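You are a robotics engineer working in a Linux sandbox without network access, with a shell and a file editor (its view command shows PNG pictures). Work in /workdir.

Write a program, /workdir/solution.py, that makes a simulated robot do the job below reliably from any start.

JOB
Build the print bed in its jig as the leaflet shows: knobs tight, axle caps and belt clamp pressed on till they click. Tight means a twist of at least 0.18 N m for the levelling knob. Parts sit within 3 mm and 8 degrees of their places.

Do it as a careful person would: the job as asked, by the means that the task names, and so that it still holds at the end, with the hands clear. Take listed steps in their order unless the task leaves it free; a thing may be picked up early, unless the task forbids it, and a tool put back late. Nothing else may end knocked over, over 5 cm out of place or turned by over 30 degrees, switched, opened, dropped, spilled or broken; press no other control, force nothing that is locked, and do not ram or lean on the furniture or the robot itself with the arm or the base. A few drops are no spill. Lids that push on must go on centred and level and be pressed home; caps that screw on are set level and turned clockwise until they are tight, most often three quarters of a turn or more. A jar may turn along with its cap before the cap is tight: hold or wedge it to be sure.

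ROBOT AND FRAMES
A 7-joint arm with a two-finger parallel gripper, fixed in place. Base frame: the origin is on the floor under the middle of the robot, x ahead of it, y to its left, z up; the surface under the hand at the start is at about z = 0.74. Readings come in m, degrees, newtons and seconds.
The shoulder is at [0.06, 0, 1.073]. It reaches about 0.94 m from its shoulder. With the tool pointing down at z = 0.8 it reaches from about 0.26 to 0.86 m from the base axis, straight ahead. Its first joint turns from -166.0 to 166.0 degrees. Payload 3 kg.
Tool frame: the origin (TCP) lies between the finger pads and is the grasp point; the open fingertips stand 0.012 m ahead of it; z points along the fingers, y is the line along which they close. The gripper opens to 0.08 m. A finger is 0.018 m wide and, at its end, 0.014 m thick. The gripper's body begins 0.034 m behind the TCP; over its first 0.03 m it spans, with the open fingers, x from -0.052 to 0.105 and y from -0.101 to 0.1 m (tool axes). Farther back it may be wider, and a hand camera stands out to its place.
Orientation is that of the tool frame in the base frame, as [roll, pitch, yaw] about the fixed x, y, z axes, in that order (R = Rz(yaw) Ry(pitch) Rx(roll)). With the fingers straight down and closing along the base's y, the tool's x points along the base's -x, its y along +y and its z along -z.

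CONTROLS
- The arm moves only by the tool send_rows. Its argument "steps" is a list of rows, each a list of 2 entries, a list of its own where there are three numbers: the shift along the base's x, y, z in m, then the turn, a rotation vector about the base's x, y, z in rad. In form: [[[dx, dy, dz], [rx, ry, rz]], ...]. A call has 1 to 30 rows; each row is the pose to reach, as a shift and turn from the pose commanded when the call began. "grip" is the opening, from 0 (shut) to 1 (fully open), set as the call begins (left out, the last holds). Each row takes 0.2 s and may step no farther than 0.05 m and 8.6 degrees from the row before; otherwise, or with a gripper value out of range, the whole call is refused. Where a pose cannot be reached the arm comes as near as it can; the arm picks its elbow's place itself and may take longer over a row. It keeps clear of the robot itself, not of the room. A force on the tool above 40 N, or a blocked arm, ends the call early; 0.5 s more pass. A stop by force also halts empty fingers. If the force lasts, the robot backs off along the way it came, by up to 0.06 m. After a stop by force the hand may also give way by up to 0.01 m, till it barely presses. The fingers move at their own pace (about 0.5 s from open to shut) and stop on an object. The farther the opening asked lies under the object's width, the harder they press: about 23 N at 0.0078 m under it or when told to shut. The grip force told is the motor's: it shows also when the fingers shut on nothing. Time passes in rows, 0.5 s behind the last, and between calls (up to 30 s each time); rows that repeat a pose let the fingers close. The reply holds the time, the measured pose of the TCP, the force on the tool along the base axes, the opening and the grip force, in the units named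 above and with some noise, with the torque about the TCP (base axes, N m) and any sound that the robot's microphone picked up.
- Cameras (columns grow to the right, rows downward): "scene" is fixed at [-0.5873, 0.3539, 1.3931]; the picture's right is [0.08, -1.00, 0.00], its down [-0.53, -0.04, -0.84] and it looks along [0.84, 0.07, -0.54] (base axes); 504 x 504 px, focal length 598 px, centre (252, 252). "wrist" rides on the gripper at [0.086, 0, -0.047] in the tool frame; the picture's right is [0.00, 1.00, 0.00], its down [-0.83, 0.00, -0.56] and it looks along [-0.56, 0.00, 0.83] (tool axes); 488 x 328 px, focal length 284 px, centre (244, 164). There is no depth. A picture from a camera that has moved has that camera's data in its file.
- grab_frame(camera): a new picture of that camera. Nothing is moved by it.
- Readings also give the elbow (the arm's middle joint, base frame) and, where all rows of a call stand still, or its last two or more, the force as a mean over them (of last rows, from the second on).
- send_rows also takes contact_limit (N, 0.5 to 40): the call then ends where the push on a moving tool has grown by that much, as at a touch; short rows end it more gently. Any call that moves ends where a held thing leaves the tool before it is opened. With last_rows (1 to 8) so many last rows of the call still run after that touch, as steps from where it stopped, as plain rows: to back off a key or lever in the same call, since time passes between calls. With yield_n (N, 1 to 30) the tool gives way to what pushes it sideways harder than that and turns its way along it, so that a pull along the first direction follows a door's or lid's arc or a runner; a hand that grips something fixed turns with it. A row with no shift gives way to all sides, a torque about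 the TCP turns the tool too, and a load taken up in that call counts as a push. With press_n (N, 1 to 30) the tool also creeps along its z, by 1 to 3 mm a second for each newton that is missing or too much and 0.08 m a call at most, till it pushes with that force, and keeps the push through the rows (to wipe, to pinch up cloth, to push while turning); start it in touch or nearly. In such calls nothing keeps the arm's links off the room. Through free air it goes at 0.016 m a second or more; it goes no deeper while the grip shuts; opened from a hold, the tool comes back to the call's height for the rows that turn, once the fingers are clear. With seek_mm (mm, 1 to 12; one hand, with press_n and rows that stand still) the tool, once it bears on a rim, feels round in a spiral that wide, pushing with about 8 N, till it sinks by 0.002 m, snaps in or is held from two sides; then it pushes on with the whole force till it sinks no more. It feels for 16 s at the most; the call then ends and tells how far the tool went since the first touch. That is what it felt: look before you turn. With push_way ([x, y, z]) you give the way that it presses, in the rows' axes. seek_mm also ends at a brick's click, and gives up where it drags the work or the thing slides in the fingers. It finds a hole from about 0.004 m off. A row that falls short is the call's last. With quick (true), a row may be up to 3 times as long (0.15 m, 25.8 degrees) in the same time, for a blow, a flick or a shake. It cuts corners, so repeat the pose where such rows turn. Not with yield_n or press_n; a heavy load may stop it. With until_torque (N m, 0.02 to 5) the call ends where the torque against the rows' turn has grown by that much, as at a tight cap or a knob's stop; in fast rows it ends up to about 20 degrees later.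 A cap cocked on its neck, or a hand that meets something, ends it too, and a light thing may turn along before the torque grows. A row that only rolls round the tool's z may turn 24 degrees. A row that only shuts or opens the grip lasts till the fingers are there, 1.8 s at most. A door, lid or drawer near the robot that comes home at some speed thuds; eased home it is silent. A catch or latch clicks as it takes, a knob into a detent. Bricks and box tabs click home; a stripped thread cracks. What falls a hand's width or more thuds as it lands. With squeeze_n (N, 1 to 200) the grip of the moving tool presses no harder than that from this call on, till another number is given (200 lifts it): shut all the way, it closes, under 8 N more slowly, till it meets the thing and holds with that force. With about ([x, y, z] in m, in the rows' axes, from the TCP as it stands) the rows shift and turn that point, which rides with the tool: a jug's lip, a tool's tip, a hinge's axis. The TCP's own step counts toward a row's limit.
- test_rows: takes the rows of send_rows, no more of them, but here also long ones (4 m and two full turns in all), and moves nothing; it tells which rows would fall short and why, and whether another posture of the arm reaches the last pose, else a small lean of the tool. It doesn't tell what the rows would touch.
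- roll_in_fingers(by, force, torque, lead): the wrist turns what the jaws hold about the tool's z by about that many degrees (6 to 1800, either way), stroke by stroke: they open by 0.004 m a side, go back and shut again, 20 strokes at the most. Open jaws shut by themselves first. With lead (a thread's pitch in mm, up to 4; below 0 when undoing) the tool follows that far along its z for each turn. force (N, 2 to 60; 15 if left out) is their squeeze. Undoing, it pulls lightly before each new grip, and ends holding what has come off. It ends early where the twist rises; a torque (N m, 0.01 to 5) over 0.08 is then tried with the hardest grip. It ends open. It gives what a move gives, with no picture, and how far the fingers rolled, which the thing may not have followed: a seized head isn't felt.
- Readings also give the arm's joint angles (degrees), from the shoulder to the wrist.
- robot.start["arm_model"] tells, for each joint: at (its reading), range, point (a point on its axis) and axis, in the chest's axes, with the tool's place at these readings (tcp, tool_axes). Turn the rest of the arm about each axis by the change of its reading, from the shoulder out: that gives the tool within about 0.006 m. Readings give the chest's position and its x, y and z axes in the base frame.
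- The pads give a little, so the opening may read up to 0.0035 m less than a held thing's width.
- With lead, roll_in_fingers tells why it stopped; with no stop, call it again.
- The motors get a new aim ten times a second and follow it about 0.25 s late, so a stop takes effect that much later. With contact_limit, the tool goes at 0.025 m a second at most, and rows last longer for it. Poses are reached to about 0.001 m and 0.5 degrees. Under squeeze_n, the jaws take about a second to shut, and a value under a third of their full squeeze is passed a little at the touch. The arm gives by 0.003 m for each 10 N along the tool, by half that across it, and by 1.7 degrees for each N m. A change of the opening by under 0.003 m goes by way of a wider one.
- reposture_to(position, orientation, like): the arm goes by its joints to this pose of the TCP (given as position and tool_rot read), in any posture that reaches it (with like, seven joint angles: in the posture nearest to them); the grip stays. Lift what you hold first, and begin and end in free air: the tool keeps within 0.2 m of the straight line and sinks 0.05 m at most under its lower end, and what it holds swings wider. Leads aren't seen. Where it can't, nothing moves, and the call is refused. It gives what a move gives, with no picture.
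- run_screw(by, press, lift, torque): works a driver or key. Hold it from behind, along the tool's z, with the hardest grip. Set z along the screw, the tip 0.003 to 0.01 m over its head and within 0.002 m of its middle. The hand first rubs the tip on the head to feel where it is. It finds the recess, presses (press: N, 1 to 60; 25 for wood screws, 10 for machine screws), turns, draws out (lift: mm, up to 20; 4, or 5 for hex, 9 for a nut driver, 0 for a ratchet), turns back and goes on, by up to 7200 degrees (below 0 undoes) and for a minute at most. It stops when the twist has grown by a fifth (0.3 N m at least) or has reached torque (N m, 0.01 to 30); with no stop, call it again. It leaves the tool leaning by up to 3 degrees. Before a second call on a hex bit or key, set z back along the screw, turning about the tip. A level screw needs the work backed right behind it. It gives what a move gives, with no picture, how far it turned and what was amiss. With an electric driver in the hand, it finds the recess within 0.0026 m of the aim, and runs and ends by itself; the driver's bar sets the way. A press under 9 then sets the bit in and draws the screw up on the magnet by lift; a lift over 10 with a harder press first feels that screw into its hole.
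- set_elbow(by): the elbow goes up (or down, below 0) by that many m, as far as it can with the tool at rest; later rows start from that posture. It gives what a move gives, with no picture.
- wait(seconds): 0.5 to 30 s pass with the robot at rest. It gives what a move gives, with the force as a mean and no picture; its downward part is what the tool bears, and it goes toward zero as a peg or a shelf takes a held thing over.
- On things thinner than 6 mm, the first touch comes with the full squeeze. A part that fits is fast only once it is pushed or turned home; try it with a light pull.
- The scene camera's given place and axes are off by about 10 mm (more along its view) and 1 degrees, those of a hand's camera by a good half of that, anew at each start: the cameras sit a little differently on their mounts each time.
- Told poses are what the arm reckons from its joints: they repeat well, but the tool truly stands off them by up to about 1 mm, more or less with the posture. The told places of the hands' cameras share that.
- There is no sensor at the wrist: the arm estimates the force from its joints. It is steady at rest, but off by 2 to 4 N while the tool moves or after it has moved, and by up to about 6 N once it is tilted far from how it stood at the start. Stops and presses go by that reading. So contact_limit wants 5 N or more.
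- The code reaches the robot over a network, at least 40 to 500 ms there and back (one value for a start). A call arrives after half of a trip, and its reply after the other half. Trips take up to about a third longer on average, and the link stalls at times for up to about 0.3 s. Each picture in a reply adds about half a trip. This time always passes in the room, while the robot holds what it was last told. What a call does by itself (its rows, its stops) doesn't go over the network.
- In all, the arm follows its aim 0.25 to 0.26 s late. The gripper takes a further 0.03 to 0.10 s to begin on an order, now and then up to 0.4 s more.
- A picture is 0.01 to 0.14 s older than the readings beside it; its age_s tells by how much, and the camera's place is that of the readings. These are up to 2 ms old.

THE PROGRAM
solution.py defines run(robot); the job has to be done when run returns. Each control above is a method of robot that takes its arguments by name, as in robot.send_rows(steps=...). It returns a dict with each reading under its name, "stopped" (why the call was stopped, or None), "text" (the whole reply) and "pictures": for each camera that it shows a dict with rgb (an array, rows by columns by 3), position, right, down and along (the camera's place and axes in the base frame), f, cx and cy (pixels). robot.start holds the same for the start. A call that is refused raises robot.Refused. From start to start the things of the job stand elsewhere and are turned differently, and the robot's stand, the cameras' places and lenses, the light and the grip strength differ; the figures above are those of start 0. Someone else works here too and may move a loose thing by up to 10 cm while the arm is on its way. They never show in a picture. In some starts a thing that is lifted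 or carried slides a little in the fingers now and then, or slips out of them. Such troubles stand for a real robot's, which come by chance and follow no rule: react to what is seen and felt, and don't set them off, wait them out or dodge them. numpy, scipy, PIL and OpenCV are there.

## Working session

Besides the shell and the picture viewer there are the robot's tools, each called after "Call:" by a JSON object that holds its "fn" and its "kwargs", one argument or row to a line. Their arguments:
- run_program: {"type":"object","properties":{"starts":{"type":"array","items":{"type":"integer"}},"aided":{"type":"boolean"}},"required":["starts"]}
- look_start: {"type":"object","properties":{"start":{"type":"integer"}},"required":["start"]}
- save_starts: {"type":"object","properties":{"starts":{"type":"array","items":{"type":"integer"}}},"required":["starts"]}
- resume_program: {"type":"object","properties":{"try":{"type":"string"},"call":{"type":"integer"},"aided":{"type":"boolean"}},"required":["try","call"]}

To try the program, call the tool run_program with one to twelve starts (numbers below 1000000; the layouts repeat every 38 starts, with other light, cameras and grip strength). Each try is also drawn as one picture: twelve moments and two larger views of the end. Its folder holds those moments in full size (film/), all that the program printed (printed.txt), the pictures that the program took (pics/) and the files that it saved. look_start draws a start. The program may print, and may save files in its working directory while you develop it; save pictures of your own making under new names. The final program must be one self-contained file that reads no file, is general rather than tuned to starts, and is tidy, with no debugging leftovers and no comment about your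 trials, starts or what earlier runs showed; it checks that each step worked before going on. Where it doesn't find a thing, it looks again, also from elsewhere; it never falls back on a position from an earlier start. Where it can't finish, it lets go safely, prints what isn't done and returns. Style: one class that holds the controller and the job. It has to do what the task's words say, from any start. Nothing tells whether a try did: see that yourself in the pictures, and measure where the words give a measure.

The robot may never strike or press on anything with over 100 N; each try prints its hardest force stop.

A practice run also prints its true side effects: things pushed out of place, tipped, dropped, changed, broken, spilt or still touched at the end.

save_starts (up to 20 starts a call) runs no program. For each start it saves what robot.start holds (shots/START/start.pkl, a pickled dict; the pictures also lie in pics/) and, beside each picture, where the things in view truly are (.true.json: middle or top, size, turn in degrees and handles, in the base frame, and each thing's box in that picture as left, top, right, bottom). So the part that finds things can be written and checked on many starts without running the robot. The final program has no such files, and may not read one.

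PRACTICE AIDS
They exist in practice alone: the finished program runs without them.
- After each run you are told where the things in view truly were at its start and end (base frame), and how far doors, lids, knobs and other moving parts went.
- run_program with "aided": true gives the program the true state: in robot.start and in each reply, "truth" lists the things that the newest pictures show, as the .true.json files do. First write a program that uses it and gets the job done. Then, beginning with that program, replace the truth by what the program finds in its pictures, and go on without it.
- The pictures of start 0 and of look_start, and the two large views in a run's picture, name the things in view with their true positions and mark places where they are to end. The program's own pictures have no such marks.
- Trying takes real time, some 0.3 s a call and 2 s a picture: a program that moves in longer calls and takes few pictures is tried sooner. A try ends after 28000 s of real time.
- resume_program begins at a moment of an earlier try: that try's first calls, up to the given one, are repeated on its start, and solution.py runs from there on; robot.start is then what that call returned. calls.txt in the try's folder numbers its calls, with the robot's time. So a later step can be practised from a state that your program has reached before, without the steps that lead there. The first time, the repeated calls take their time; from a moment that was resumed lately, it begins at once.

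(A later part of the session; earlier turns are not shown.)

View /workdir/v/c.png

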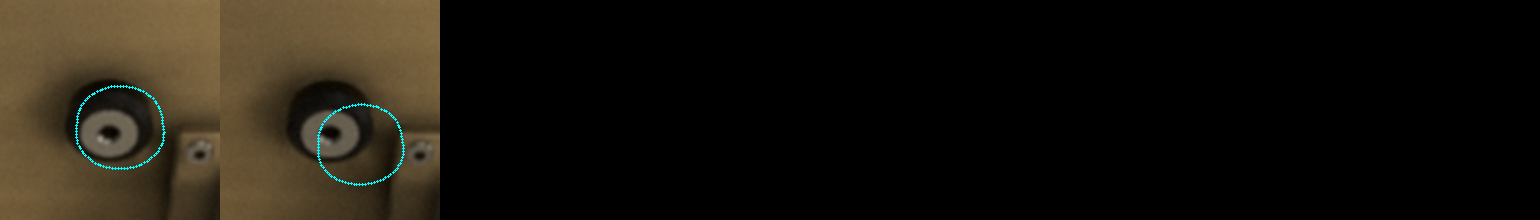

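```bash
cd /workdir && ls && wc -l vis.py ctl.py dev.py && cat vis.py
```

```text
__pycache__
brief.sh
cal0.npy
ctl.py
ctl_v1.py
ctl_v2.py
dev.py
devutil.py
edit.py
exp.py
exp0.py
exp_drop.py
exp_res.py
fit0.py
log.txt
pics
runs
short.sh
shots
solution.py
start0
stats.py
t1.py
t10.py
t11.py
t12.py
t13.py
t14.py
t15.py
t16.py
t17.py
t18.py
t19.py
t2.py
t20.py
t21.py
t22.py
t23.py
t3.py
t4.py
t5.py
t6.py
t7.py
t8.py
t9.py
util.py
v
vis.py
vis_v1.py
vis_v2.py
  564 vis.py
  932 ctl.py
   44 dev.py
 1540 total
"""Builds the print bed in its jig, in the order of the leaflet."""
import re
from collections import namedtuple
from contextlib import suppress
from types import SimpleNamespace

import cv2
import numpy as np
from scipy.ndimage import gaussian_filter1d, map_coordinates
from scipy.optimize import least_squares
from scipy.spatial.transform import Rotation

PI = np.pi
DEG = PI / 180
UP = np.array([0.0, 0.0, 1.0])
BENCH_Z = 0.74
SHOULDER = np.array([0.06, 0.0, 1.073])
LEAFLET_HALF_WIDTH = 0.2125
LEAFLET_LEAN = 30 * DEG


# ---------------------------------------------------------------- geometry

def wrap(angle, period=2 * PI):
    return (angle + period / 2) % period - period / 2


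def turn_z(yaw):
    c, s = np.cos(yaw), np.sin(yaw)
    return np.array([[c, -s, 0], [s, c, 0], [0, 0, 1.0]])


def turn(vector):
    return Rotation.from_rotvec(vector).as_matrix()


def hand_axes(heading, pitch=0.0):
    """Tool axes with the fingers down and the camera looking toward the heading."""
    return turn_z(heading) @ turn([0, pitch, 0]) @ np.diag([-1.0, 1.0, -1.0])


def azimuth(p):
    return np.arctan2(p[1] - SHOULDER[1], p[0] - SHOULDER[0])


def radius(p):
    return np.hypot(p[0] - SHOULDER[0], p[1] - SHOULDER[1])


def box(x0, x1, y0, y1, z0, z1):
    """Corners of a box that is given in mm."""
    return np.array([[x, y, z] for z in (z0, z1) for x in (x0, x1) for y in (y0, y1)]) / 1000


def drum(rings, x=0, y=0, sides=36):
    """Rim points of a convex body of revolution that is given as (radius, height) rings in mm."""
    a = np.arange(sides) * 2 * PI / sides
    return np.vstack([np.c_[x + r * np.cos(a), y + r * np.sin(a), np.full(sides, z)]
                      for r, z in rings]) / 1000


def slab(x0, x1, y0, y1, z, step=10):
    """A level raster of points that is given in mm."""
    return np.array([[x, y, z] for x in np.linspace(x0, x1, int((x1 - x0) / step) + 2)
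                     for y in np.linspace(y0, y1, int((y1 - y0) / step) + 2)]) / 1000


def placed(solids, p, axes):
    return [s @ axes.T + p for s in solids]


# ---------------------------------------------------------------- the kit
# Shapes are unions of convex solids that stand on z = 0. A hue is (log R/G, log B/G) less that of
# the bench. The jig's y axis points to the edge of the bed where the cable leaves.

CORNERS = [(-1, 1), (1, 1), (1, -1), (-1, -1)]
JIG_BARS = [box(95, 106.8, -40, 40, 14.3, 14.4) @ turn_z(k * PI / 2).T for k in range(4)]
BRASS = [box(x - 4, x + 4, 84, 94, 10, 18) for x in (-85, -55)]
JIG = ([box(-107, 107, -107, 107, 0, 7), box(-95, 95, -95, 95, 7, 10)]
       + [box(95, 107, -40, 40, 7, 14.4) @ turn_z(k * PI / 2).T for k in range(4)]
       + [drum([(2.5, 10), (2.5, 47.5)], 70 * x, 70 * y, 8) for x, y in CORNERS] + BRASS)
CARRIAGE_TOPS = [box(-10, 10, -16, 16, 3, 16)] + [drum([(5, 3), (5, 29.5)], 36 * x, 24 * y, 8) for x, y in CORNERS]
LEAFLET = slab(-212.5, 212.5, 0, 305, 0, 20) @ turn([PI / 2 - LEAFLET_LEAN, 0, 0]).T
SHAPES = {
    "guide": [box(-11, 11, -21.5, 21.5, 0, 4), box(-11, -6, 2.5, 21.5, 0, 16),
              box(6, 11, 2.5, 21.5, 0, 16)],
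    "short spacer": [drum([(7.6, 0), (8, 0.4), (8, 13.6), (7.6, 14)])],
    "long spacer": [drum([(7.6, 0), (8, 0.4), (8, 17.6), (7.6, 18)])],
    "carriage": [box(-47.5, 47.5, -39.6, 39.6, 3.4, 3.5)]
    + [box(40, 99, -8.85, 8.85, 3.4, 3.5) @ turn_z(PI / 4 + k * PI / 2).T for k in range(4)]
    + [drum([(9.7, 3.5)], 70 * x, 70 * y) for x, y in CORNERS],
    "knob": [drum([(22, 0), (22, 10)], sides=6) @ turn_z(k * PI / 6).T for k in (0, 1)],
    "clamp": [box(-8.8, 8.8, -17.8, 17.8, 9, 20.7), box(-4, 4, -10, 10, 0, 9)],
    "roller": [drum([(9.4, 0), (11.9, 2.3), (11.9, 8.6), (9.4, 10.9)])],
    "cap": [drum([(7.5, 0), (7.5, 12), (6.5, 13)])],
    "bearing": [drum([(7.6, 11)])],
    "bed": [box(-94.4, 94.4, -94.4, 94.4, 7, 10)],
}
HUES = {
    "guide": (-0.71, -0.09), "short spacer": (0.0, -0.67), "long spacer": (0.44, -0.37),
    "carriage": (-0.10, 0.30), "knob": (0.85, 0.19), "clamp": (0.33, 1.04),
    "cap": (-0.45, 0.74), "jig": (-0.96, 0.29),
}
SYMMETRY = {"guide": 2 * PI, "carriage": PI, "clamp": PI, "knob": PI / 6, "bed": PI / 2}
# How a part may lie after a fall, in degrees about its y axis.
TILTS = {"guide": (90, -90, 180), "short spacer": (90,), "long spacer": (90,), "clamp": (62, 90, 180), "cap": (90,)}


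# ---------------------------------------------------------------- pictures

def make_view(picture, bench=None):
    axes = np.column_stack([picture["right"], picture["down"], picture["along"]])
    axes = Rotation.from_matrix(axes).as_matrix()
    view = SimpleNamespace(rgb=np.asarray(picture["rgb"], np.float32), f=picture["f"], axes=axes,
                           pos=np.array(picture["position"], float),
                           centre=np.array([picture["cx"], picture["cy"]]) - 0.5)
    soft = cv2.GaussianBlur(view.rgb, (0, 0), 0.8) + 6
    hue = np.log(soft[..., [0, 2]] / soft[..., [1]])
    if bench is None:
        wood = (abs(hue[..., 0] - 0.25) < 0.2) & (abs(hue[..., 1] + 0.48) < 0.2) & (soft[..., 1] > 60)
        bench = np.median(hue[wood], axis=0) if wood.sum() > 500 else np.array([0.21, -0.42])
    view.bench = bench
    view.hue = hue - bench
    view.grey = soft.mean(axis=2) - 6
    view.seen = np.ones(view.grey.shape, bool)
    small = cv2.resize(view.grey, None, fx=0.25, fy=0.25, interpolation=cv2.INTER_AREA)
    small = cv2.morphologyEx(small, cv2.MORPH_CLOSE, np.ones((21, 21), np.uint8))
    view.light = view.grey / (cv2.resize(cv2.blur(small, (5, 5)), view.grey.shape[::-1]) + 1)
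    view.wood = (np.linalg.norm(view.hue, axis=2) < 0.16) & (view.light > 0.5)
    return view


def project(view, points):
    q = (points - view.pos) @ view.axes
    return view.centre + view.f * q[..., :2] / np.maximum(q[..., 2:], 1e-3)


def on_level(view, pixel, z):
    way = view.axes @ np.r_[(np.asarray(pixel) - view.centre) / view.f, 1]
    return view.pos + way * (z - view.pos[2]) / min(way[2], -1e-3)


def sample(view, image, points, outside=0.0):
    """Values of an image at the pixels that show a 2-D array of points."""
    uv = project(view, points).astype(np.float32)
    return cv2.remap(image.astype(np.float32), uv[..., 0], uv[..., 1], cv2.INTER_LINEAR,
                     borderMode=cv2.BORDER_CONSTANT, borderValue=outside)


def grid(half, step):
    g = np.arange(-round(half / step), round(half / step) + 1) * step
    x, y = np.meshgrid(g, g)
    return np.stack([x, y, 0 * x], axis=-1)


def nominal(view, hue):
    return np.exp([view.bench[0] + hue[0], 0, view.bench[1] + hue[1]])


def tone(view, rgb):
    """The angle of a colour round the grey axis, which glare does not change."""
    red, green, blue = np.moveaxis(rgb / nominal(view, HUES["carriage"]), -1, 0)
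    return np.arctan2(1.732 * (green - blue), 2 * red - green - blue)


def colour_mask(view, kind, dark=0.45):
    """Pixels that have the colour of a kind of part."""
    size = np.linalg.norm(view.hue, axis=2)
    if kind == "roller":
        return (view.light < dark) & (size < 0.42) & view.seen
    hue = np.array(HUES[kind])
    share = view.hue @ hue / (hue @ hue)
    aside = np.linalg.norm(view.hue - share[..., None] * hue, axis=2)
    if kind == "carriage":
        return (share > 0.5) & (share < 1.7) & (aside < 0.12) & (view.grey > 45) & view.seen
    strength = likeness(view, kind) / (view.grey + 20)
    off = wrap(tone(view, cv2.GaussianBlur(view.rgb, (0, 0), 0.8)) - tone(view, nominal(view, hue)))
    glaring = (strength > 0.12) & (abs(off) < 10 * DEG)
    return (((share > 0.45) & (aside < 0.3 * size) & (strength > 0.04)) | glaring) & view.seen


def likeness(view, kind):
    """An image that rises on a part, and is blind to light and shade on the bench and on grey things."""
    if kind in ("roller", "bed", "bearing"):
        return (0.5 if kind == "bearing" else -0.5) * view.grey
    part, images = nominal(view, HUES[kind]), []
    for ground in [(0, 0)] + [HUES["carriage"]] * (kind not in ("carriage", "jig")):
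        other = nominal(view, ground)
        weights = part - other * (part @ other) / (other @ other)
        images.append(view.rgb @ (0.5 * weights / (weights @ part)).astype(np.float32))
    return cv2.GaussianBlur(np.min(images, axis=0), (0, 0), 0.6)


def silhouette(view, solids):
    mask = np.zeros(view.grey.shape, np.uint8)
    for solid in solids:
        hull = cv2.convexHull(np.clip(project(view, solid), -4000, 4000).astype(np.float32))
        cv2.fillConvexPoly(mask, np.round(hull * 16).astype(np.int32), 1, shift=4)
    return mask > 0


def grown(mask, pixels):
    disc = cv2.getStructuringElement(cv2.MORPH_ELLIPSE, (2 * pixels + 1,) * 2)
    return cv2.dilate(mask.astype(np.uint8), disc) > 0


def outline(view, solids, step=2.0):
    """Points on the outline of solids, as blends of their corners, and its normals in the picture."""
    hulls = []
    for solid in solids:
        uv = project(view, solid)
        order = cv2.convexHull(uv.astype(np.float32), returnPoints=False)[:, 0]
        sides = np.roll(uv[order], -1, axis=0) - uv[order]
        lengths = np.linalg.norm(sides, axis=1) + 1e-9
        hulls.append((order, uv[order], sides, lengths, sides[:, ::-1] * [1, -1] / lengths[:, None]))
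    rows, first = [], 0
    for k, (order, corners, sides, lengths, normals) in enumerate(hulls):
        ends = np.r_[0, np.cumsum(lengths)]
        along = np.arange(step / 2, min(ends[-1], 4000), step)
        j = np.searchsorted(ends, along, side="right") - 1
        t = (along - ends[j]) / lengths[j]
        beyond = corners[j] + sides[j] * t[:, None] + 1.5 * normals[j]
        keep = (np.minimum(t, 1 - t) * lengths[j] > 1.5) | (len(order) > 11)
        for m, other in enumerate(hulls):
            if m != k:
                keep &= ((beyond[:, None] - other[1]) * other[4]).sum(axis=2).max(axis=1) > 0.5
        rows.append(np.c_[first + order[j], first + np.roll(order, -1)[j], t, normals[j]][keep])
        first += len(solids[k])
    rows = np.vstack(rows)
    return SimpleNamespace(a=rows[:, 0].astype(int), b=rows[:, 1].astype(int), t=rows[:, 2:3],
                           normals=rows[:, 3:])


def outline_pixels(view, solids, line):
    corners = np.vstack(solids)
    return project(view, corners[line.a] * (1 - line.t) + corners[line.b] * line.t)


def edge_offsets(view, image, pixels, normals, reach):
    """How far along each normal the steepest fall of the image lies; nan where there is none.

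    Without an image it is the sharpest change from the inner to the outer colour."""
    steps = np.arange(-reach - 2, reach + 2.01, 0.25)
    at = (pixels[:, None] + normals[:, None] * steps[:, None]).transpose(2, 0, 1)[::-1]
    if image is None:
        colours = np.stack([map_coordinates(view.rgb[..., c], at, order=1, mode="nearest")
                            for c in range(3)], axis=-1)
        change = colours[:, 4:10].mean(axis=1) - colours[:, -10:-4].mean(axis=1)
        change /= np.linalg.norm(change, axis=1, keepdims=True) + 1e-6
        profile = (colours * change[:, None]).sum(axis=2)
    else:
        profile = map_coordinates(image, at, order=1, mode="nearest")
    fall = -4 * gaussian_filter1d(profile, 2.5, axis=1, order=1)[:, 8:-8]
    j = fall.argmax(axis=1)
    found = (j > 0) & (j < fall.shape[1] - 1)
    j = np.clip(j, 1, fall.shape[1] - 2)
    before, peak, after = (fall[np.arange(len(j)), j + k] for k in (-1, 0, 1))
    offsets = steps[8:-8][j] + 0.125 * (before - after) / np.minimum(before - 2 * peak + after, -1e-6)
    return np.where(found & (peak > (4 if image is None else 1.5)), offsets, np.nan)


def in_sight(view, pixels):
    u, v = np.round(pixels).astype(int).T
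    rows, columns = view.seen.shape
    inside = (u > 2) & (u < columns - 3) & (v > 2) & (v < rows - 3)
    return inside & view.seen[np.clip(v, 0, rows - 1), np.clip(u, 0, columns - 1)]


def fit_outline(views, kind, model, start, reaches, spread=None, fine=True):
    """Fits the parameters of model(x) -> solids to the edges in the views.

    Returns them, the share of the visible outline that lies on an edge, and the visible share."""
    images = [likeness(view, kind) for view in views]
    x = start = np.array(start, float)
    stages = [(reach, images) for reach in reaches] + [(1.75, [None] * len(views))] * (2 * fine)
    for reach, sources in stages:
        solids, matches, visible, total = model(x), [], 0, 0
        for view, image in zip(views, sources):
            line = outline(view, solids)
            pixels = outline_pixels(view, solids, line)
            offsets = edge_offsets(view, image, pixels, line.normals, reach)
            sight = in_sight(view, pixels)
            use = sight & np.isfinite(offsets)
            visible, total = visible + sight.sum(), total + len(sight)
            matches.append((view, line, use, pixels + line.normals * offsets[:, None]))
        if sum(use.sum() for _, _, use, _ in matches) < 10:
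            return x, 0.0, 0.0

        def misses(y):
            moved = model(y)
            return np.concatenate([((outline_pixels(view, moved, line) - edges) * line.normals)
                                   .sum(axis=1)[use] for view, line, use, edges in matches])

        def residuals(y):
            return misses(y) if spread is None else np.r_[misses(y), (y - start) / spread]

        x = least_squares(residuals, x, loss="cauchy", f_scale=max(0.5, reach / 5), x_scale="jac",
                          max_nfev=12).x
    return x, (abs(misses(x)) < 1.2).sum() / visible, visible / total


def best_match(images, centre, half, step, template, size, yaws):
    """Slides a template of weights over (view, image) pairs that are laid out on the level of centre.

    Returns the best score with its place and yaw."""
    points = grid(half + size, step) + centre
    flat = cv2.GaussianBlur(np.mean([sample(*pair, points) for pair in images], axis=0), (0, 0), 0.7)
    cells, best = grid(size, step), (-np.inf, centre, 0.0)
    for yaw in yaws:
        x, y, _ = np.moveaxis(cells @ turn_z(yaw), -1, 0)
        plus, minus = template(x, y)
        weights = (plus / plus.sum() - minus / minus.sum()).astype(np.float32)
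        _, score, _, (u, v) = cv2.minMaxLoc(cv2.matchTemplate(flat, weights, cv2.TM_CCORR))
        if score > best[0]:
            best = score, points[v + len(cells) // 2, u + len(cells) // 2], yaw
    return best


def ring_template(*radii):
    """Weighs a ring against a wider one; the four radii are in mm."""
    def template(x, y):
        zone = np.digitize(1000 * np.hypot(x, y), radii)
        return zone == 1, zone == 3
    return template


def jig_template(x, y):
    far, near = np.maximum(abs(x), abs(y)), np.minimum(abs(x), abs(y))
    return (abs(far - 0.101) < 0.007) & (near < 0.04), (far < 0.08) | ((far < 0.12) & (near > 0.055))


def carriage_covers(x, y, margin):
    x, y = abs(x), abs(y)
    return (((x < 0.048 + margin) & (y < 0.04 + margin))
            | ((abs(x - y) < 1.414 * (0.009 + margin)) & (np.hypot(x, y) < 0.108 + margin)))


def carriage_template(x, y):
    return carriage_covers(x, y, 0), carriage_covers(x, y, 0.014) & ~carriage_covers(x, y, 0.002)


def leaflet_template(x, y):
    white = (abs(x) < LEAFLET_HALF_WIDTH) & (y > 0) & (y < 0.016)
    return white, (abs(x) < LEAFLET_HALF_WIDTH + 0.025) & (abs(y) < 0.016) & ~white


def spot_jig(view):
    """Rough place and yaw (but for quarter turns) of the jig, or None."""
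    score, p, yaw = best_match([(view, colour_mask(view, "jig"))], np.array([0.1, 0, BENCH_Z + 0.013]),
                               0.8, 0.004, jig_template, 0.16, np.arange(0, 90, 3) * DEG)
    return (p, yaw) if score > 0.3 else None


def part_at(kind, p, yaw=0.0, tilt=0):
    return SimpleNamespace(kind=kind, p=np.array(p, float), yaw=yaw, tilt=tilt, lean=np.eye(3),
                           stray=False, overlap=0.0, poses=[])


def shape_of(kind, tilt=0):
    """The solids of a part that is tilted about its y axis, and rests on z = 0."""
    if not tilt:
        return SHAPES[kind]
    solids = [solid @ turn([0, tilt * DEG, 0]).T for solid in SHAPES[kind]]
    low, high = np.vstack(solids).min(axis=0), np.vstack(solids).max(axis=0)
    return [solid - [(low[0] + high[0]) / 2, 0, low[2]] for solid in solids]


def size_of(kind, tilt=0):
    corners = np.vstack(shape_of(kind, tilt))
    return corners.max(axis=0) - corners.min(axis=0) * [1, 1, 0]


def axes_of(part):
    return part.lean @ turn_z(part.yaw)


def solids_of(part):
    return placed(shape_of(part.kind, part.tilt), part.p, axes_of(part))


def bulk_of(part):
    return solids_of(part) + placed(CARRIAGE_TOPS * (part.kind == "carriage"), part.p, axes_of(part))


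def local(frame, points):
    """Points in the frame of a part."""
    return (points - frame.p) @ turn_z(frame.yaw)


def spot_on(frame, x, y, z=0):
    """The point that lies so many mm from the origin of a part, along its axes."""
    return frame.p + turn_z(frame.yaw) @ np.array([x, y, z]) / 1000


def refine(views, part, reaches=(6, 3), spread=(1, 1, 1e-6), fine=True):
    """Fits a part to its outline, by default on its level; notes how well it fits."""
    shape = shape_of(part.kind, part.tilt)
    spread = np.array([*spread, 10 if part.kind in SYMMETRY or part.tilt else 1e-3])
    x, fit, shown = fit_outline(views, part.kind, lambda x: placed(shape, x[:3], turn_z(x[3])),
                                [*part.p, part.yaw], reaches, spread, fine)
    result = part_at(part.kind, x[:3], x[3], part.tilt)
    result.fit, result.shown = fit, shown
    return result


def overlap(view, blob, part):
    shape = silhouette(view, solids_of(part)) & view.seen
    if part.kind == "guide" and not part.tilt:
        hole = drum([(3.5, 4)], 0, -10.5)
        shape &= ~silhouette(view, placed([hole], part.p, turn_z(part.yaw)))
    return (shape & blob).sum() / max((shape | blob).sum(), 1)


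def blobs(view, kind):
    """Patches of a part's colour. Black is cut at several depths, to part it from shadows."""
    for dark in (0.45, 0.32, 0.22) if kind == "roller" else (None,):
        _, labels, stats, _ = cv2.connectedComponentsWithStats(colour_mask(view, kind, dark).astype(np.uint8))
        for k in 1 + np.flatnonzero(stats[1:, cv2.CC_STAT_AREA] >= 25):
            blob = (labels == k).astype(np.uint8)
            if kind != "guide":
                cv2.fillConvexPoly(blob, cv2.convexHull(cv2.findNonZero(blob)), 1)
            yield blob > 0


def colour_share(view, part):
    """How much of a part's silhouette has its colour."""
    shape = silhouette(view, solids_of(part)) & view.seen
    return (colour_mask(view, part.kind) & shape).sum() / max(shape.sum(), 1)


def middle(mask):
    return np.argwhere(mask).mean(axis=0)[::-1]


def poses_for(view, blob, kind, level):
    """For each way that a part may rest on a level, the place and yaw that explain a blob best."""
    poses = []
    for tilt in (0, *TILTS.get(kind, ())):
        rise = UP * size_of(kind, tilt)[2] / 2
        p, guesses = on_level(view, middle(blob), level + rise[2]) - rise, []
        for yaw in np.arange(0, 2 * PI, 15 * DEG) if tilt else np.arange(0, SYMMETRY.get(kind, 1e-3), 7.5 * DEG):
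            shape = silhouette(view, solids_of(part_at(kind, p, yaw, tilt)))
            if shape.any():
                shift = on_level(view, middle(blob), level) - on_level(view, middle(shape), level)
                guesses.append(part_at(kind, p + shift, yaw, tilt))
                guesses[-1].overlap = overlap(view, blob, guesses[-1])
        poses += sorted(guesses, key=lambda part: -part.overlap)[:1]
    return poses


def spot_carriage(views, centre, half):
    score, p, yaw = best_match([(view, colour_mask(view, "carriage")) for view in views], centre + UP * 0.003,
                               half, 0.003, carriage_template, 0.126, np.arange(0, 90, 4) * DEG)
    return score, p - UP * 0.003, yaw


def fit_leaning_carriage(views, p, yaw):
    def model(x):
        return placed(SHAPES["carriage"], x[:3], turn([x[4], x[5], 0]) @ turn_z(x[3]))

    x, fit, _ = max((fit_outline(views, "carriage", model, [*p, yaw + by, 0, 0], (20, 14, 8, 5, 3))
                     for by in (0, PI / 2)), key=lambda each: each[1])
    part = part_at("carriage", x[:3], x[3])
    part.lean, part.fit = turn([x[4], x[5], 0]), fit
    return part if fit > 0.6 else None


def spot_parts(view, kind, level):
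    """Parts of a kind that lie on the bench in a view, roughly placed."""
    if kind == "carriage":
        score, p, yaw = spot_carriage([view], on_level(view, view.centre, level), 0.3)
        if score < 0.45:
            return []
        part = max((refine([view], part_at(kind, p, yaw + by), (8, 5, 3)) for by in (0, PI / 2)),
                   key=lambda each: each.fit)
        part.overlap = score
        return [part]
    parts = []
    for blob in blobs(view, kind):
        p = on_level(view, middle(blob), level)
        expected = silhouette(view, solids_of(part_at(kind, p))).sum()
        around = grown(blob, 7) & ~grown(blob, 3) & view.seen
        if 0.45 * expected < blob.sum() < 1.9 * expected and view.wood[around].sum() >= 0.35 * around.sum():
            poses = poses_for(view, blob, kind, level)
            for part in sorted(poses, key=lambda part: -part.overlap)[:1]:
                part.poses = poses
                parts.append(part)
    return [part for part in parts if not any(other.overlap > part.overlap and np.linalg.norm(other.p - part.p) < 0.01
                                              for other in parts)]


def close_fit(views, part):
    """The exact pose of a part that was spotted in a close view; notes if it may lie otherwise."""
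    starts = [pose for pose in part.poses if pose.overlap > part.overlap - 0.15] or [part]
    if part.kind == "guide":
        starts = [part_at("guide", spot_on(pose, 0, y), pose.yaw + by, pose.tilt)
                  for pose in starts for by in (0, PI) for y in (-3, 0, 3)]
    elif len(views) > 1:
        starts += [part_at(part.kind, pose.p, pose.yaw + by * DEG, pose.tilt)
                   for pose in starts if pose.tilt for by in (45, 90, 135, 180)]
    fits = [refine(views, start) for start in starts]
    close = max(fits, key=lambda each: each.fit + 0.03 * (not each.tilt))
    close.doubtful = any(each.tilt and each.fit > close.fit - 0.1 for each in fits)
    if part.kind == "roller":
        close.fit = min(close.fit, refine(views, part_at("bearing", close.p), (3,), (1e-4, 1e-4, 1e-6)).fit)
    elif colour_share(views[0], close) < 0.4:
        close.fit = 0.0
    return close


def seated_in(view, place):
    """Whether a close view shows a part on its seat."""
    kind = "bearing" if place.kind == "roller" else place.kind
    seen = max((refine([view], part_at(kind, place.p, place.yaw + by * DEG), (8, 5, 3), (0.002, 0.002, 1e-6))
                for by in ((0, 10, 20) if kind == "knob" else (0,))), key=lambda each: each.fit)
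    ray = (place.p - view.pos) / np.linalg.norm(place.p - view.pos)
    miss = np.linalg.norm(np.cross(seen.p - place.p, ray))
    log("sits", kind, miss * 1000, seen.fit, colour_share(view, seen) if kind != "bearing" else 0)  # DEV
    return miss < 0.0026 and (seen.fit > 0.7 if kind == "bearing" else seen.fit > 0.45 and colour_share(view, seen) > 0.5)


def specks(view):
    """Bright things of a bearing's size or less, in a view from about 0.3 m."""
    image = np.log(view.grey + 15)
    lines = [np.eye(16), np.eye(16)[::-1], np.ones((1, 23)), np.ones((23, 1))]
    longer = np.max([cv2.morphologyEx(image, cv2.MORPH_OPEN, line.astype(np.uint8)) for line in lines], axis=0)
    return (image - longer) * view.seen


def hollow(view, p, normal):
    """Whether the face of a cap at p is its open one."""
    across = Rotation.align_vectors([normal], [UP])[0].as_matrix()
    rim, bore = (sample(view, view.grey, (drum([(r, 0)]) @ across.T + p)[None]) for r in (6, 2))
    log("hollow", np.median(bore) / np.median(rim))  # DEV
    return np.median(bore) < 0.7 * np.median(rim)


def spot_stray(views, kind, centre, half, least):
    """A part that lies anyhow and at any height round centre, where the views agree that well; or None."""
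    levels = [centre + UP * z for z in np.arange(0, 0.066, 0.003)]
    if kind == "carriage":
        score, p, yaw = max((spot_carriage(views, at, half) for at in levels), key=lambda match: match[0])
        log("stray", score, p * 1000)  # DEV
        return fit_leaning_carriage(views, p, yaw) if score > 0.25 else None
    if kind == "roller":
        images = [(view, specks(view)) for view in views]
        radii = 3, 6.8, 8.3, 11
    else:
        images = [(view, colour_mask(view, kind)) for view in views]
        radii = np.array([0, 0, 5, 10]) + size_of(kind)[0] * np.array([-1, 500, 500, 500])
    score, p, _ = max((best_match(images, at, half, 0.0015, ring_template(*radii), radii[3] / 1000, [0])
                       for at in levels), key=lambda match: match[0])
    log("stray", score, p * 1000)  # DEV
    if score < least:
        return None
    height = size_of(kind)[2]
    if kind == "roller":
        return part_at(kind, p - UP * height)
    poses = []
    for view in views:
        for blob in sorted(blobs(view, kind), key=lambda blob: np.linalg.norm(middle(blob) - project(view, p)))[:1]:
            poses += poses_for(view, blob, kind, p[2] - height / 2)
    fits = [refine(views, pose, spread=(1, 1, 0.003)) for pose in poses if np.linalg.norm((pose.p - p)[:2]) < 0.015]
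    return max((part for part in fits if part.fit > least), key=lambda part: part.fit, default=None)
```

```bash
cd /workdir && sed -n 1,480p ctl.py
```

```text
# ---------------------------------------------------------------- the arm
# A heading is the way that the hand's camera faces; a pitch leans the hand toward that way.

EYE = np.array([0.086, 0.0, -0.047])
MOUNT = np.array([[0, -0.82714, -0.56199], [1, 0, 0], [0, -0.56199, 0.82714]])
HAND = np.vstack([slab(-40, 40, -101, 101, -34), slab(-52, -40, -101, 101, -45), slab(-52, 40, -101, 101, -100, 25),
                  slab(40, 85, -35, 35, -34), slab(85, 105, -35, 35, -44), slab(40, 105, -35, 35, -75, 25),
                  slab(-65, 65, -65, 65, -200, 25)])
FINGER = np.vstack([slab(-9, 9, 0, 14, 12, 2), slab(-9, 9, 0, 17, 4, 3), slab(-10, 10, 0, 22, -12, 3),
                    slab(-11, 11, 0, 28, -30, 3)])
FINGERTIP = 0.012
OPENING = 0.08
TRAVEL = 0.085
SHORTEST_SPAN, LONGEST_SPAN = 0.222, 0.706


def span(p, axes):
    """Distance from the shoulder to the wrist at a pose of the tool."""
    flange = p - 0.207 * axes[:, 2] - SHOULDER
    along = flange @ axes[:, 2]
    return np.hypot(along, np.sqrt(flange @ flange - along ** 2) - 0.088)


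def tip_drop(pitch):
    """How far the lowest edge of the fingers lies under the tool's origin."""
    return FINGERTIP * np.cos(pitch) + 0.009 * abs(np.sin(pitch))


def leans(tip):
    """The least and greatest pitch, in degrees, at which the hand clears the bench with the fingers that high."""
    free = [pitch for pitch in range(-45, 70)
            if (HAND @ hand_axes(0, pitch * DEG).T)[:, 2].min() + tip_drop(pitch * DEG) + tip > 0.0045]
    return free[0], free[-1]


def unwound(p, heading):
    """The heading, in the turn that the last joint can take at p."""
    return azimuth(p) + wrap(heading - azimuth(p) - PI / 4) + PI / 4


def wrist_allows(p, heading):
    return abs(unwound(p, heading) - azimuth(p) - PI / 4) < 148 * DEG


def outward(p):
    return turn_z(azimuth(p))[:, 0]


def within_span(p, axes, shortest=0.245, longest=0.69):
    """The point moved toward or away from the robot till the arm reaches it with ease."""
    for _ in range(4):
        p = p + outward(p) * (np.clip(span(p, axes), shortest, longest) - span(p, axes))
    return p


def resampled(path, step):
    """Rows of (x, y, z, heading, pitch) along a path, each a step at most from the last."""
    gaps = np.diff(path, axis=0)
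    costs = np.maximum(np.linalg.norm(gaps[:, :3], axis=1) / step, np.linalg.norm(gaps[:, 3:], axis=1) / 0.135)
    ends = np.r_[0, np.cumsum(costs + 1e-9)]
    marks = np.linspace(0, ends[-1], int(ends[-1]) + 2)[1:]
    return np.column_stack([np.interp(marks, ends, column) for column in path.T])


# ---------------------------------------------------------------- the job
# Places are in mm from the middle of the bed, and heights in mm above the bench.

STUDS = [(70 * x, 70 * y) for x, y in CORNERS]
AXLES = [(36 * x, 24 * y) for x, y in CORNERS]
OPEN_BED = [(72, 0), (-72, 0), (0, 68), (0, -68)]
STUD_TOP, BOSS_TOP, AXLE_TOP, CAP_TOP = 47.5, 44, 57.5, 62
STEPS = ([("guide", (-70, 80.5)), ("short spacer", STUDS[0])] + [("long spacer", at) for at in STUDS[1:]]
         + [("carriage", (0, 0))] + [("knob", STUDS[k]) for k in (0, 2, 1, 3)] + [("clamp", (0, 0))]
         + [("roller", at) for at in AXLES] + [("cap", at) for at in AXLES])
Kind = namedtuple("Kind", "width tip entry seat")
KINDS = {
    "guide": Kind(22, 7.5, STUD_TOP, 10), "short spacer": Kind(16, 3, STUD_TOP, 14),
    "long spacer": Kind(16, 5, STUD_TOP, 10), "carriage": Kind(20, 6, STUD_TOP, 28),
    "knob": Kind(43, 3, STUD_TOP, 32), "clamp": Kind(18, 11, BOSS_TOP, 35),
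    "roller": Kind(24, 3, AXLE_TOP, 38), "cap": Kind(15, 3, AXLE_TOP, 49),
}
KEYED = ("guide", "carriage", "clamp")
SNAPPING = ("clamp", "cap")
FASTENED = ("knob", *SNAPPING)
SEATED = 0.0025
THREAD_START, THREAD_LEAD = 36.5, 0.8
STROKE = 240 * DEG
TWIST_STEP = 3 * DEG
TIGHT = 0.25
MAP_CELL = 0.004
CLUTTER = 0.03
SEARCHES = 4


class Setback(Exception):
    """A try at a step failed; another may work."""


class Unfinished(Exception):
    """The job cannot go on."""


class Builder:
    def __init__(self, robot):
        self.robot = robot
        self.state = robot.start
        self.aim = self.pose()
        self.eye = EYE, MOUNT
        self.bench = None
        self.level = BENCH_Z
        self.jig = self.bed = self.carriage = self.leaflet = self.load = self.berth = None
        self.ahead = 0.0
        self.latched = False
        self.searches_due = 0
        self.loose, self.blocked, self.mounted, self.trail, self.spills = [], [], [], [], []
        self.cells = grid(1.0, MAP_CELL)
        self.free = np.zeros(self.cells.shape[:2], bool)

    # ------------------------------------------------------------ moving

    def pose(self):
        return (np.array(self.state["position"], float),
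                Rotation.from_euler("xyz", self.state["tool_rot"], degrees=True).as_matrix())

    def attitude(self):
        axes = self.aim[1]
        return np.arctan2(-axes[0, 1], axes[1, 1]), np.arcsin(np.clip(axes[2, 0], -1, 1))

    def note(self, reply):
        """Keeps track of the commanded pose, of catches and of the thing in the fingers."""
        self.state = reply
        p, axes = self.pose()
        if "row's line" in (reply["stopped"] or ""):
            self.aim = np.r_[self.aim[0][:2], p[2]], self.aim[1]
        off = Rotation.from_matrix(axes @ self.aim[1].T).magnitude()
        if "measured one" in reply["text"] or np.linalg.norm(p - self.aim[0]) > 0.002 or off > DEG:
            self.aim = p, axes
        for sound in re.findall("snap|click|pop", str(reply.get("heard", ""))):
            self.latched = sound != "pop"
        if self.load:
            self.trail.append(p)
            if reply["gripper_width"] < self.load.least or "left the tool" in (reply["stopped"] or ""):
                kind, self.load, self.searches_due = self.load.kind, None, SEARCHES
                self.back_off(KINDS[kind].width / 1000 + 0.008)
                raise Setback(f"the {kind} slipped out of the fingers")
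        return reply

    def follow(self, poses, **options):
        for first in range(0, len(poses), 30):
            chunk = poses[first:first + 30]
            p0, axes0 = self.aim
            rows = [[(p - p0).tolist(), Rotation.from_matrix(axes @ axes0.T).as_rotvec().tolist()]
                    for p, axes in chunk]
            reply = self.robot.send_rows(steps=rows, **options)
            self.aim = chunk[-1]
            if self.note(reply)["stopped"] or "out of reach" in reply["text"]:
                return False
        return True

    def move(self, p, axes=None, step=0.02, **options):
        """Moves in a straight line; tells whether nothing stopped it."""
        p0, axes0 = self.aim
        w = np.zeros(3) if axes is None else Rotation.from_matrix(axes @ axes0.T).as_rotvec()
        n = int(max(np.linalg.norm(p - p0) / step, np.linalg.norm(w) / 0.13)) + 1
        return self.follow([(p0 + (p - p0) * k / n, turn(w * k / n) @ axes0) for k in range(1, n + 1)],
                           **options)

    def roll(self, p, heading):
        """Rolls the upright tool to a heading, while it shifts by a hair to p."""
        p0, heading0 = self.aim[0], unwound(p, self.attitude()[0])
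        n = int(abs(heading - heading0) / (23 * DEG)) + 1
        self.follow([(p0 + (p - p0) * k / n, hand_axes(heading0 + (heading - heading0) * k / n))
                     for k in range(1, n + 1)])

    def press(self, force, **options):
        self.follow([self.aim] * 4, press_n=force, **options)
        self.aim = self.pose()

    def grip(self, width):
        self.follow([self.aim] * 2, grip=min(width / OPENING, 1.0))

    def back_off(self, width):
        """Opens the fingers to a width and draws them off upward."""
        self.grip(width)
        self.move(self.pose()[0] + UP * 0.05, step=0.012)

    def tallest(self):
        return (CAP_TOP if self.carriage else STUD_TOP) / 1000

    def lowest_height(self, p):
        """How low the tool may pass a place. Loads go low over the bench, and rise at the jig."""
        if not self.load:
            return self.level + TRAVEL
        from_jig = abs(local(self.jig, p)[:2]).max() - 0.075 - self.load.reach
        return self.level + self.load.hang + max(0.036, self.tallest() + 0.01 - max(from_jig, 0))

    def off_leaflet(self, p):
        """The nearest point before the leaflet at which the hand is free to turn."""
        if not self.leaflet:
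            return p
        return p - turn_z(self.leaflet.yaw)[:, 1] * max(0, local(self.leaflet, p)[1] + 0.125)

    def leaflet_gap(self, p, axes):
        x, y, z = local(self.leaflet, HAND @ axes.T + p).T
        return np.maximum(abs(x) - LEAFLET_HALF_WIDTH - 0.012, z * np.tan(LEAFLET_LEAN) - y).min()

    def travel(self, p, heading, pitch=0.0, **options):
        """Goes up, across (round the leaflet) and down to a pose."""
        if abs(self.aim[1][2, 1]) > 0.02:
            self.move(self.aim[0] + UP * 0.05, hand_axes(*self.attitude()), step=0.005)
        p0, (heading0, pitch0) = self.aim[0], self.attitude()
        start, end = np.r_[p0, unwound(p0, heading0), pitch0], np.r_[p, unwound(p, heading), pitch]
        nodes = [start, np.r_[self.off_leaflet(p0), start[3:]], np.r_[self.off_leaflet(p), end[3:]], end]
        path = np.vstack([np.linspace(a, b, 40) for a, b in zip(nodes, nodes[1:])])
        for row in path:
            row[2] = max(self.lowest_height(row[:3]), 0 if self.load else row[2])
        spans = [span(row[:3], hand_axes(*row[3:])) for row in path[[0, -1]]]
        for row in path:
            row[:3] = within_span(row[:3], hand_axes(*row[3:]), min(0.245, *spans), max(0.69, *spans))
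        legs = [resampled(leg, step) for leg, step in
                [(np.array([start, path[0]]), 0.015), (path, 0.025 if self.load else 0.04),
                 (np.array([path[-1], end]), 0.015)]]
        rows = np.vstack([part for leg in legs for part in (leg, leg[-1:])])
        if not self.follow([(row[:3], hand_axes(*row[3:])) for row in rows], **options):
            raise Setback("the arm did not get where it was sent")
        self.aim = self.aim[0] + 0.4 * (self.pose()[0] - self.aim[0]), self.aim[1]

    def raise_elbow(self):
        if abs(self.state["joint angles"][2]) > 22:
            self.note(self.robot.set_elbow(by=0.15))
        if abs(self.state["joint angles"][2]) > 70:
            self.travel(SHOULDER + turn_z(self.ahead) @ [0.4, 0, 0], self.ahead)
            self.note(self.robot.reposture_to(position=self.state["position"], orientation=self.state["tool_rot"],
                                              like=[self.ahead / DEG, -15, 0, 135, 0, 55, 0]))

    # ------------------------------------------------------------ looking

    def aim_camera(self, view):
        view.pos = view.tcp + view.tool @ self.eye[0]
        view.axes = view.tool @ self.eye[1]

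    def snap(self):
        view = make_view(self.robot.grab_frame(camera="wrist")["pictures"]["wrist"], self.bench)
        view.tcp, view.tool = self.pose()[0], view.axes @ MOUNT.T
        self.aim_camera(view)
        if not self.load:
            view.seen[245:] = False
            view.seen[245:, 175:313] = self.state["gripper_width"] > 0.075
        return view

    def look_at(self, target, distance, heading, pitch):
        axes = hand_axes(heading, pitch)
        p = target - axes @ (self.eye[1][:, 2] * distance + self.eye[0])
        p = within_span(np.r_[p[:2], max(p[2], self.level + TRAVEL)], axes)
        while self.leaflet and self.leaflet_gap(p, axes) < 0.015:
            p = p - 0.005 * turn_z(self.leaflet.yaw)[:, 1]
        if self.aim[0][2] < self.level + 0.06:
            self.move(self.aim[0] + UP * 0.05, step=0.012)
        with suppress(Setback):
            self.travel(p, heading, pitch, grip=1.0)
        return self.snap()

    def look_down(self, target, distance):
        """Looks at a place on the bench, with the hand turned to suit the arm and the leaflet."""
        heading = azimuth(target)
        if self.leaflet_gap(target + UP * (distance - 0.075), hand_axes(heading)) < 0.015:
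            heading = self.ahead
        pitch = np.interp(radius(target), [0.25, 0.36, 0.75, 0.87], [22, 0, 0, -16]) + 15 * (distance > 0.25)
        return self.look_at(target, distance, heading, pitch * DEG)

    def find_jig(self):
        """Finds the jig, and from views all round it how the hand's camera truly sits."""
        guess = spot_jig(make_view(self.robot.start["pictures"]["scene"]))
        sweep = [turn_z(azimuth(self.aim[0]) + a * DEG) @ [0.55, 0, BENCH_Z] for a in (0, 35, -35, 70, -70)]
        for p in [guess[0]] * bool(guess) + sweep:
            view = self.look_at(p, 0.36, azimuth(p), 15 * DEG)
            guess = spot_jig(view)
            if guess and self.measure_jig(view, *guess):
                return
        raise Unfinished("the jig was not found")

    def measure_jig(self, view, p, yaw):
        self.bench = view.bench
        heading = azimuth(p) + wrap(yaw - azimuth(p), PI / 2)
        views = [view] + [self.look_at(p + turn_z(heading) @ [0, aside, 0], distance, heading + h * DEG, q * DEG)
                          for aside, distance, h, q in [(0, 0.25, -70, 5), (-0.08, 0.27, 0, 0), (0, 0.24, 0, 22),
                                                        (0.08, 0.27, 0, 0), (0, 0.25, 95, 5)]]

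        def model(x):
            self.eye = EYE + x[4:7], MOUNT @ turn(x[7:])
            for each in views:
                self.aim_camera(each)
            return placed(JIG_BARS, x[:3], turn_z(x[3]))

        x, fit, _ = fit_outline(views, "jig", model, [p[0], p[1], BENCH_Z, heading - PI / 2] + [0] * 6,
                                (22, 14, 9, 5, 3, 2), fine=False)
        log("jig", x * 1000, fit)  # DEV
        if fit < 0.75:
            self.eye = EYE, MOUNT
            return False
        model(x)

        def brass(frame):
            """How much the two brass blocks of the cable corner show where this frame has them."""
            blocks = np.array([[spot_on(frame, -70 + side, y, 16) for y in (86, 89, 92)] for side in (-15, 15)])
            return np.median([sample(v, v.rgb[..., 0] - v.rgb[..., 2], blocks).mean() for v in views])

        frames = [part_at("bed", x[:3], x[3] + k * PI / 2) for k in range(4)]
        log("brass", np.array([brass(f) for f in frames]))  # DEV
        self.jig = self.bed = max(frames, key=brass)
        self.level, self.ahead = x[2], x[3] + PI / 2
        self.measure_bed(views)
        return True

    def measure_bed(self, views):
        """The bed has some play in the jig."""
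        hidden = placed([box(95, 107, -42, 42, 6, 15) @ turn_z(k * PI / 2).T for k in range(4)],
                        self.jig.p, turn_z(self.jig.yaw))
        for view in views:
            view.seen &= ~grown(silhouette(view, hidden + [s for m in self.mounted for s in solids_of(m)]), 3)
        bed = refine(views, self.bed, (5, 3), fine=False)
        log("bed", local(self.jig, bed.p) * 1000, (bed.yaw - self.jig.yaw) / DEG, bed.fit)  # DEV
        if bed.fit > 0.6 and np.linalg.norm(bed.p - self.jig.p) < 0.003:
            self.bed = bed

    def measure_assembly(self):
        view = self.look_at(self.jig.p + UP * 0.02, 0.21, self.ahead, 20 * DEG)
        carriage = refine([view], self.carriage, (5, 3))
        log("carriage", local(self.jig, carriage.p) * 1000, (carriage.yaw - self.jig.yaw) / DEG, carriage.fit)  # DEV
        if carriage.fit > 0.5 and np.linalg.norm(carriage.p - self.carriage.p) < 0.003:
            self.carriage = carriage
        self.measure_bed([view])

    def find_leaflet(self):
        """The leaflet stands behind the jig, and the hand has to keep off it."""
        behind = self.jig.p + turn_z(self.ahead) @ [0.22, 0, 0]
        for distance, pitch in (0.48, 0), (0.42, 10):
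            view = self.look_at(behind - turn_z(self.ahead) @ [0.02, 0, 0], distance, self.ahead, pitch * DEG)
            score, p, yaw = best_match([(view, colour_mask(view, "carriage"))], behind, 0.15, 0.003,
                                       leaflet_template, 0.24, self.ahead - PI / 2 + np.arange(-20, 21) * DEG)
            log("leaflet", score, local(self.jig, p) * 1000, (yaw - self.jig.yaw) / DEG)  # DEV
            if score > 0.5:
                self.leaflet = part_at("leaflet", p, yaw)
                return
        raise Unfinished("the leaflet was not found, so the hand cannot keep clear of it")

    def on_bench(self, points):
        """Whether points lie in reach, beside the jig and not under the leaflet."""
        x, y, _ = np.moveaxis(local(self.leaflet, points), -1, 0)
        return ((abs(local(self.jig, points)[..., :2]).max(axis=-1) > 0.116)
                & ((abs(x) > LEAFLET_HALF_WIDTH) | (y < 0))
                & (np.linalg.norm((points - SHOULDER)[..., :2], axis=-1) < 0.93))

    def hide_leaflet(self, view):
        sheet = LEAFLET @ turn_z(self.leaflet.yaw).T + self.leaflet.p
        sheet = sheet[(sheet - view.pos) @ view.axes[:, 2] > 0.05]
        if len(sheet) > 2:
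            view.seen &= ~silhouette(view, [sheet])

    def take_stock(self, view, kinds):
        """Notes the free bench and the loose parts that a view shows; returns those parts."""
        self.hide_leaflet(view)
        cells = self.cells + UP * self.level
        shown = (sample(view, view.seen, cells) > 0.99) & (np.linalg.norm(cells - view.pos, axis=-1) < 0.6)
        self.free[shown] = ((sample(view, view.wood, cells) > 0.5) & self.on_bench(cells))[shown]
        found = [part for kind in kinds for part in spot_parts(view, kind, self.level)
                 if self.on_bench(part.p) and part.overlap > 0.55]
        for part in found:
            self.forget(part)
        self.loose += found
        return found

    def forget(self, part):
        self.loose = [other for other in self.loose
                      if other.kind != part.kind or np.linalg.norm(other.p - part.p) > 0.02]

    def survey(self, kinds, again=0):
        """Looks over the bench round the jig; a second time wider, and from other places."""
        frame = part_at("bed", self.jig.p, self.ahead - PI / 2)
        targets = [spot_on(frame, *at) for at in [(-400, 100), (-360, -100), (0, -120), (0, 130), (340, -100),
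                                                  (360, 140)]]
        if again:
            frame.p = np.r_[SHOULDER[:2], self.level]
            spots = [(x, 340) for x in (-520, -260, 0, 240, 460)] + [(x, 640) for x in (420, 180, -60, -300, -520)]
            targets = [spot_on(frame, x + 70 * (again - 1), y + 50 * (again - 1)) for x, y in spots]
        for target in targets:
            pitch = np.clip((0.72 - radius(target)) * 80, 0, 25) * DEG
            self.take_stock(self.look_at(target, 0.36, azimuth(target), pitch), kinds)

    def search(self, kind, centre, least=0.5):
        """Looks from three sides for a part that has fallen near a place, on whatever is there."""
        alike = [solid for part in self.mounted if part.kind == kind
                 for solid in solids_of(part_at("bearing" if kind == "roller" else kind, part.p, part.yaw))]
        alike += placed(BRASS * (kind == "short spacer"), self.jig.p, turn_z(self.jig.yaw))
        views = []
        for by, pitch in (90, 8), (-70, 8), (0, 30):
            heading = azimuth(centre) + by * DEG
            views.append(self.look_at(centre + turn_z(heading) @ [0.035, 0, 0.02], 0.29, heading, pitch * DEG))
            self.hide_leaflet(views[-1])
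            views[-1].seen &= ~grown(silhouette(views[-1], alike), 3)
        part = spot_stray(views, kind, np.r_[centre[:2], self.level], 0.125, least)
        if part:
            log("found", kind, part.p * 1000, part.yaw / DEG, part.tilt, getattr(part, "fit", None))  # DEV
            part.p[2] = max(part.p[2], self.level)
            part.stray, part.view = True, views[-1]
        return part

    def examine(self, view, part):
        """The exact pose of a part that a close view shows, or None if it is no such part."""
        close = close_fit([view], part)
        if close.doubtful:
            close = close_fit([view, self.look_at(close.p, 0.16, azimuth(close.p) + 85 * DEG, 0)], part)
        log("seen", part.kind, close.p * 1000, close.yaw / DEG, close.tilt, part.overlap, close.fit)  # DEV
        if close.fit < 0.62:
            return None
        if part.kind == "cap" and close.tilt:
            close.yaw = self.facing(close.p, close.yaw)
            end = self.look_at(close.p, 0.15, close.yaw, -15 * DEG)
            close.yaw += PI * (not hollow(end, spot_on(close, -6.5, 0, 7.5), turn_z(close.yaw)[:, 0]))
        elif part.kind == "cap" and hollow(view, spot_on(close, 0, 0, 13), UP):
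            close.tilt = 180
        close.view = view
        return close

    def find(self, kind):
        """A loose part of a kind, with the close view that shows it."""
        for again in range(3):
            ruled_out = []
            if again:
                self.survey([kind], again)
            while len(ruled_out) < 30:
                known = [part for part in self.loose if part.kind == kind
                         and all(np.linalg.norm(part.p - p) > 0.015 for p in ruled_out)]
                if not known:
                    break
                guess = min(known, key=lambda part: np.linalg.norm(part.p - self.jig.p))
                self.forget(guess)
                view = self.look_down(guess.p, (0.26 if kind == "carriage" else 0.16) + 0.03 * again)
                near = [part for part in self.take_stock(view, [kind]) if np.linalg.norm(part.p - guess.p) < 0.035]
                for part in near + [guess]:
                    close = self.examine(view, part)
                    if close:
                        return close
                    ruled_out.append(part.p)
                self.take_stock(self.look_down(guess.p, 0.32), [kind])
            for spill in self.spills:
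                part = self.search(kind, spill, 0.5 - 0.1 * again)
                if part:
                    return part
        raise Unfinished(f"no loose {kind} was found")

    # ------------------------------------------------------------ taking parts

    def facing(self, p, heading):
        """The heading or, if the wrist cannot turn that far at p, its opposite."""
        return heading if wrist_allows(p, heading) else heading + PI

    def upright_grasps(self, part, rough):
        """Ways to grip a part: fit to mount it, or rough, just to shift it."""
        kind, p = part.kind, part.p
        width, tip = KINDS[kind].width, KINDS[kind].tip
        turns = np.arange(0, 360, 15)
        if kind == "knob":
            turns = turns[1::2]
        elif kind == "carriage" and rough and not part.stray:
            p, width, tip = min((spot_on(part, *at) for at in AXLES), key=radius), 5, 18
        elif kind in KEYED:
            turns = [0, 90, 180, 270] if rough and kind != "carriage" else [0, 180]
        if kind == "guide":
            p = spot_on(part, 0, 12)
            if not rough:
                turns = [0 if wrist_allows(spot_on(self.bed, *STUDS[0]), self.bed.yaw + PI / 2) else 180]
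        ways = [(0, 0, 0)]
        if rough:
            ways += [(pitch, 0, 0) for pitch in (8, 16, 24, 32, -8, -16, -24)]
            ways += [(0, aside, higher) for aside in (0, 5, -5) for higher in (0, 4) if kind != "carriage"][1:]
        for angle in turns:
            heading = part.yaw + PI / 2 + angle * DEG
```

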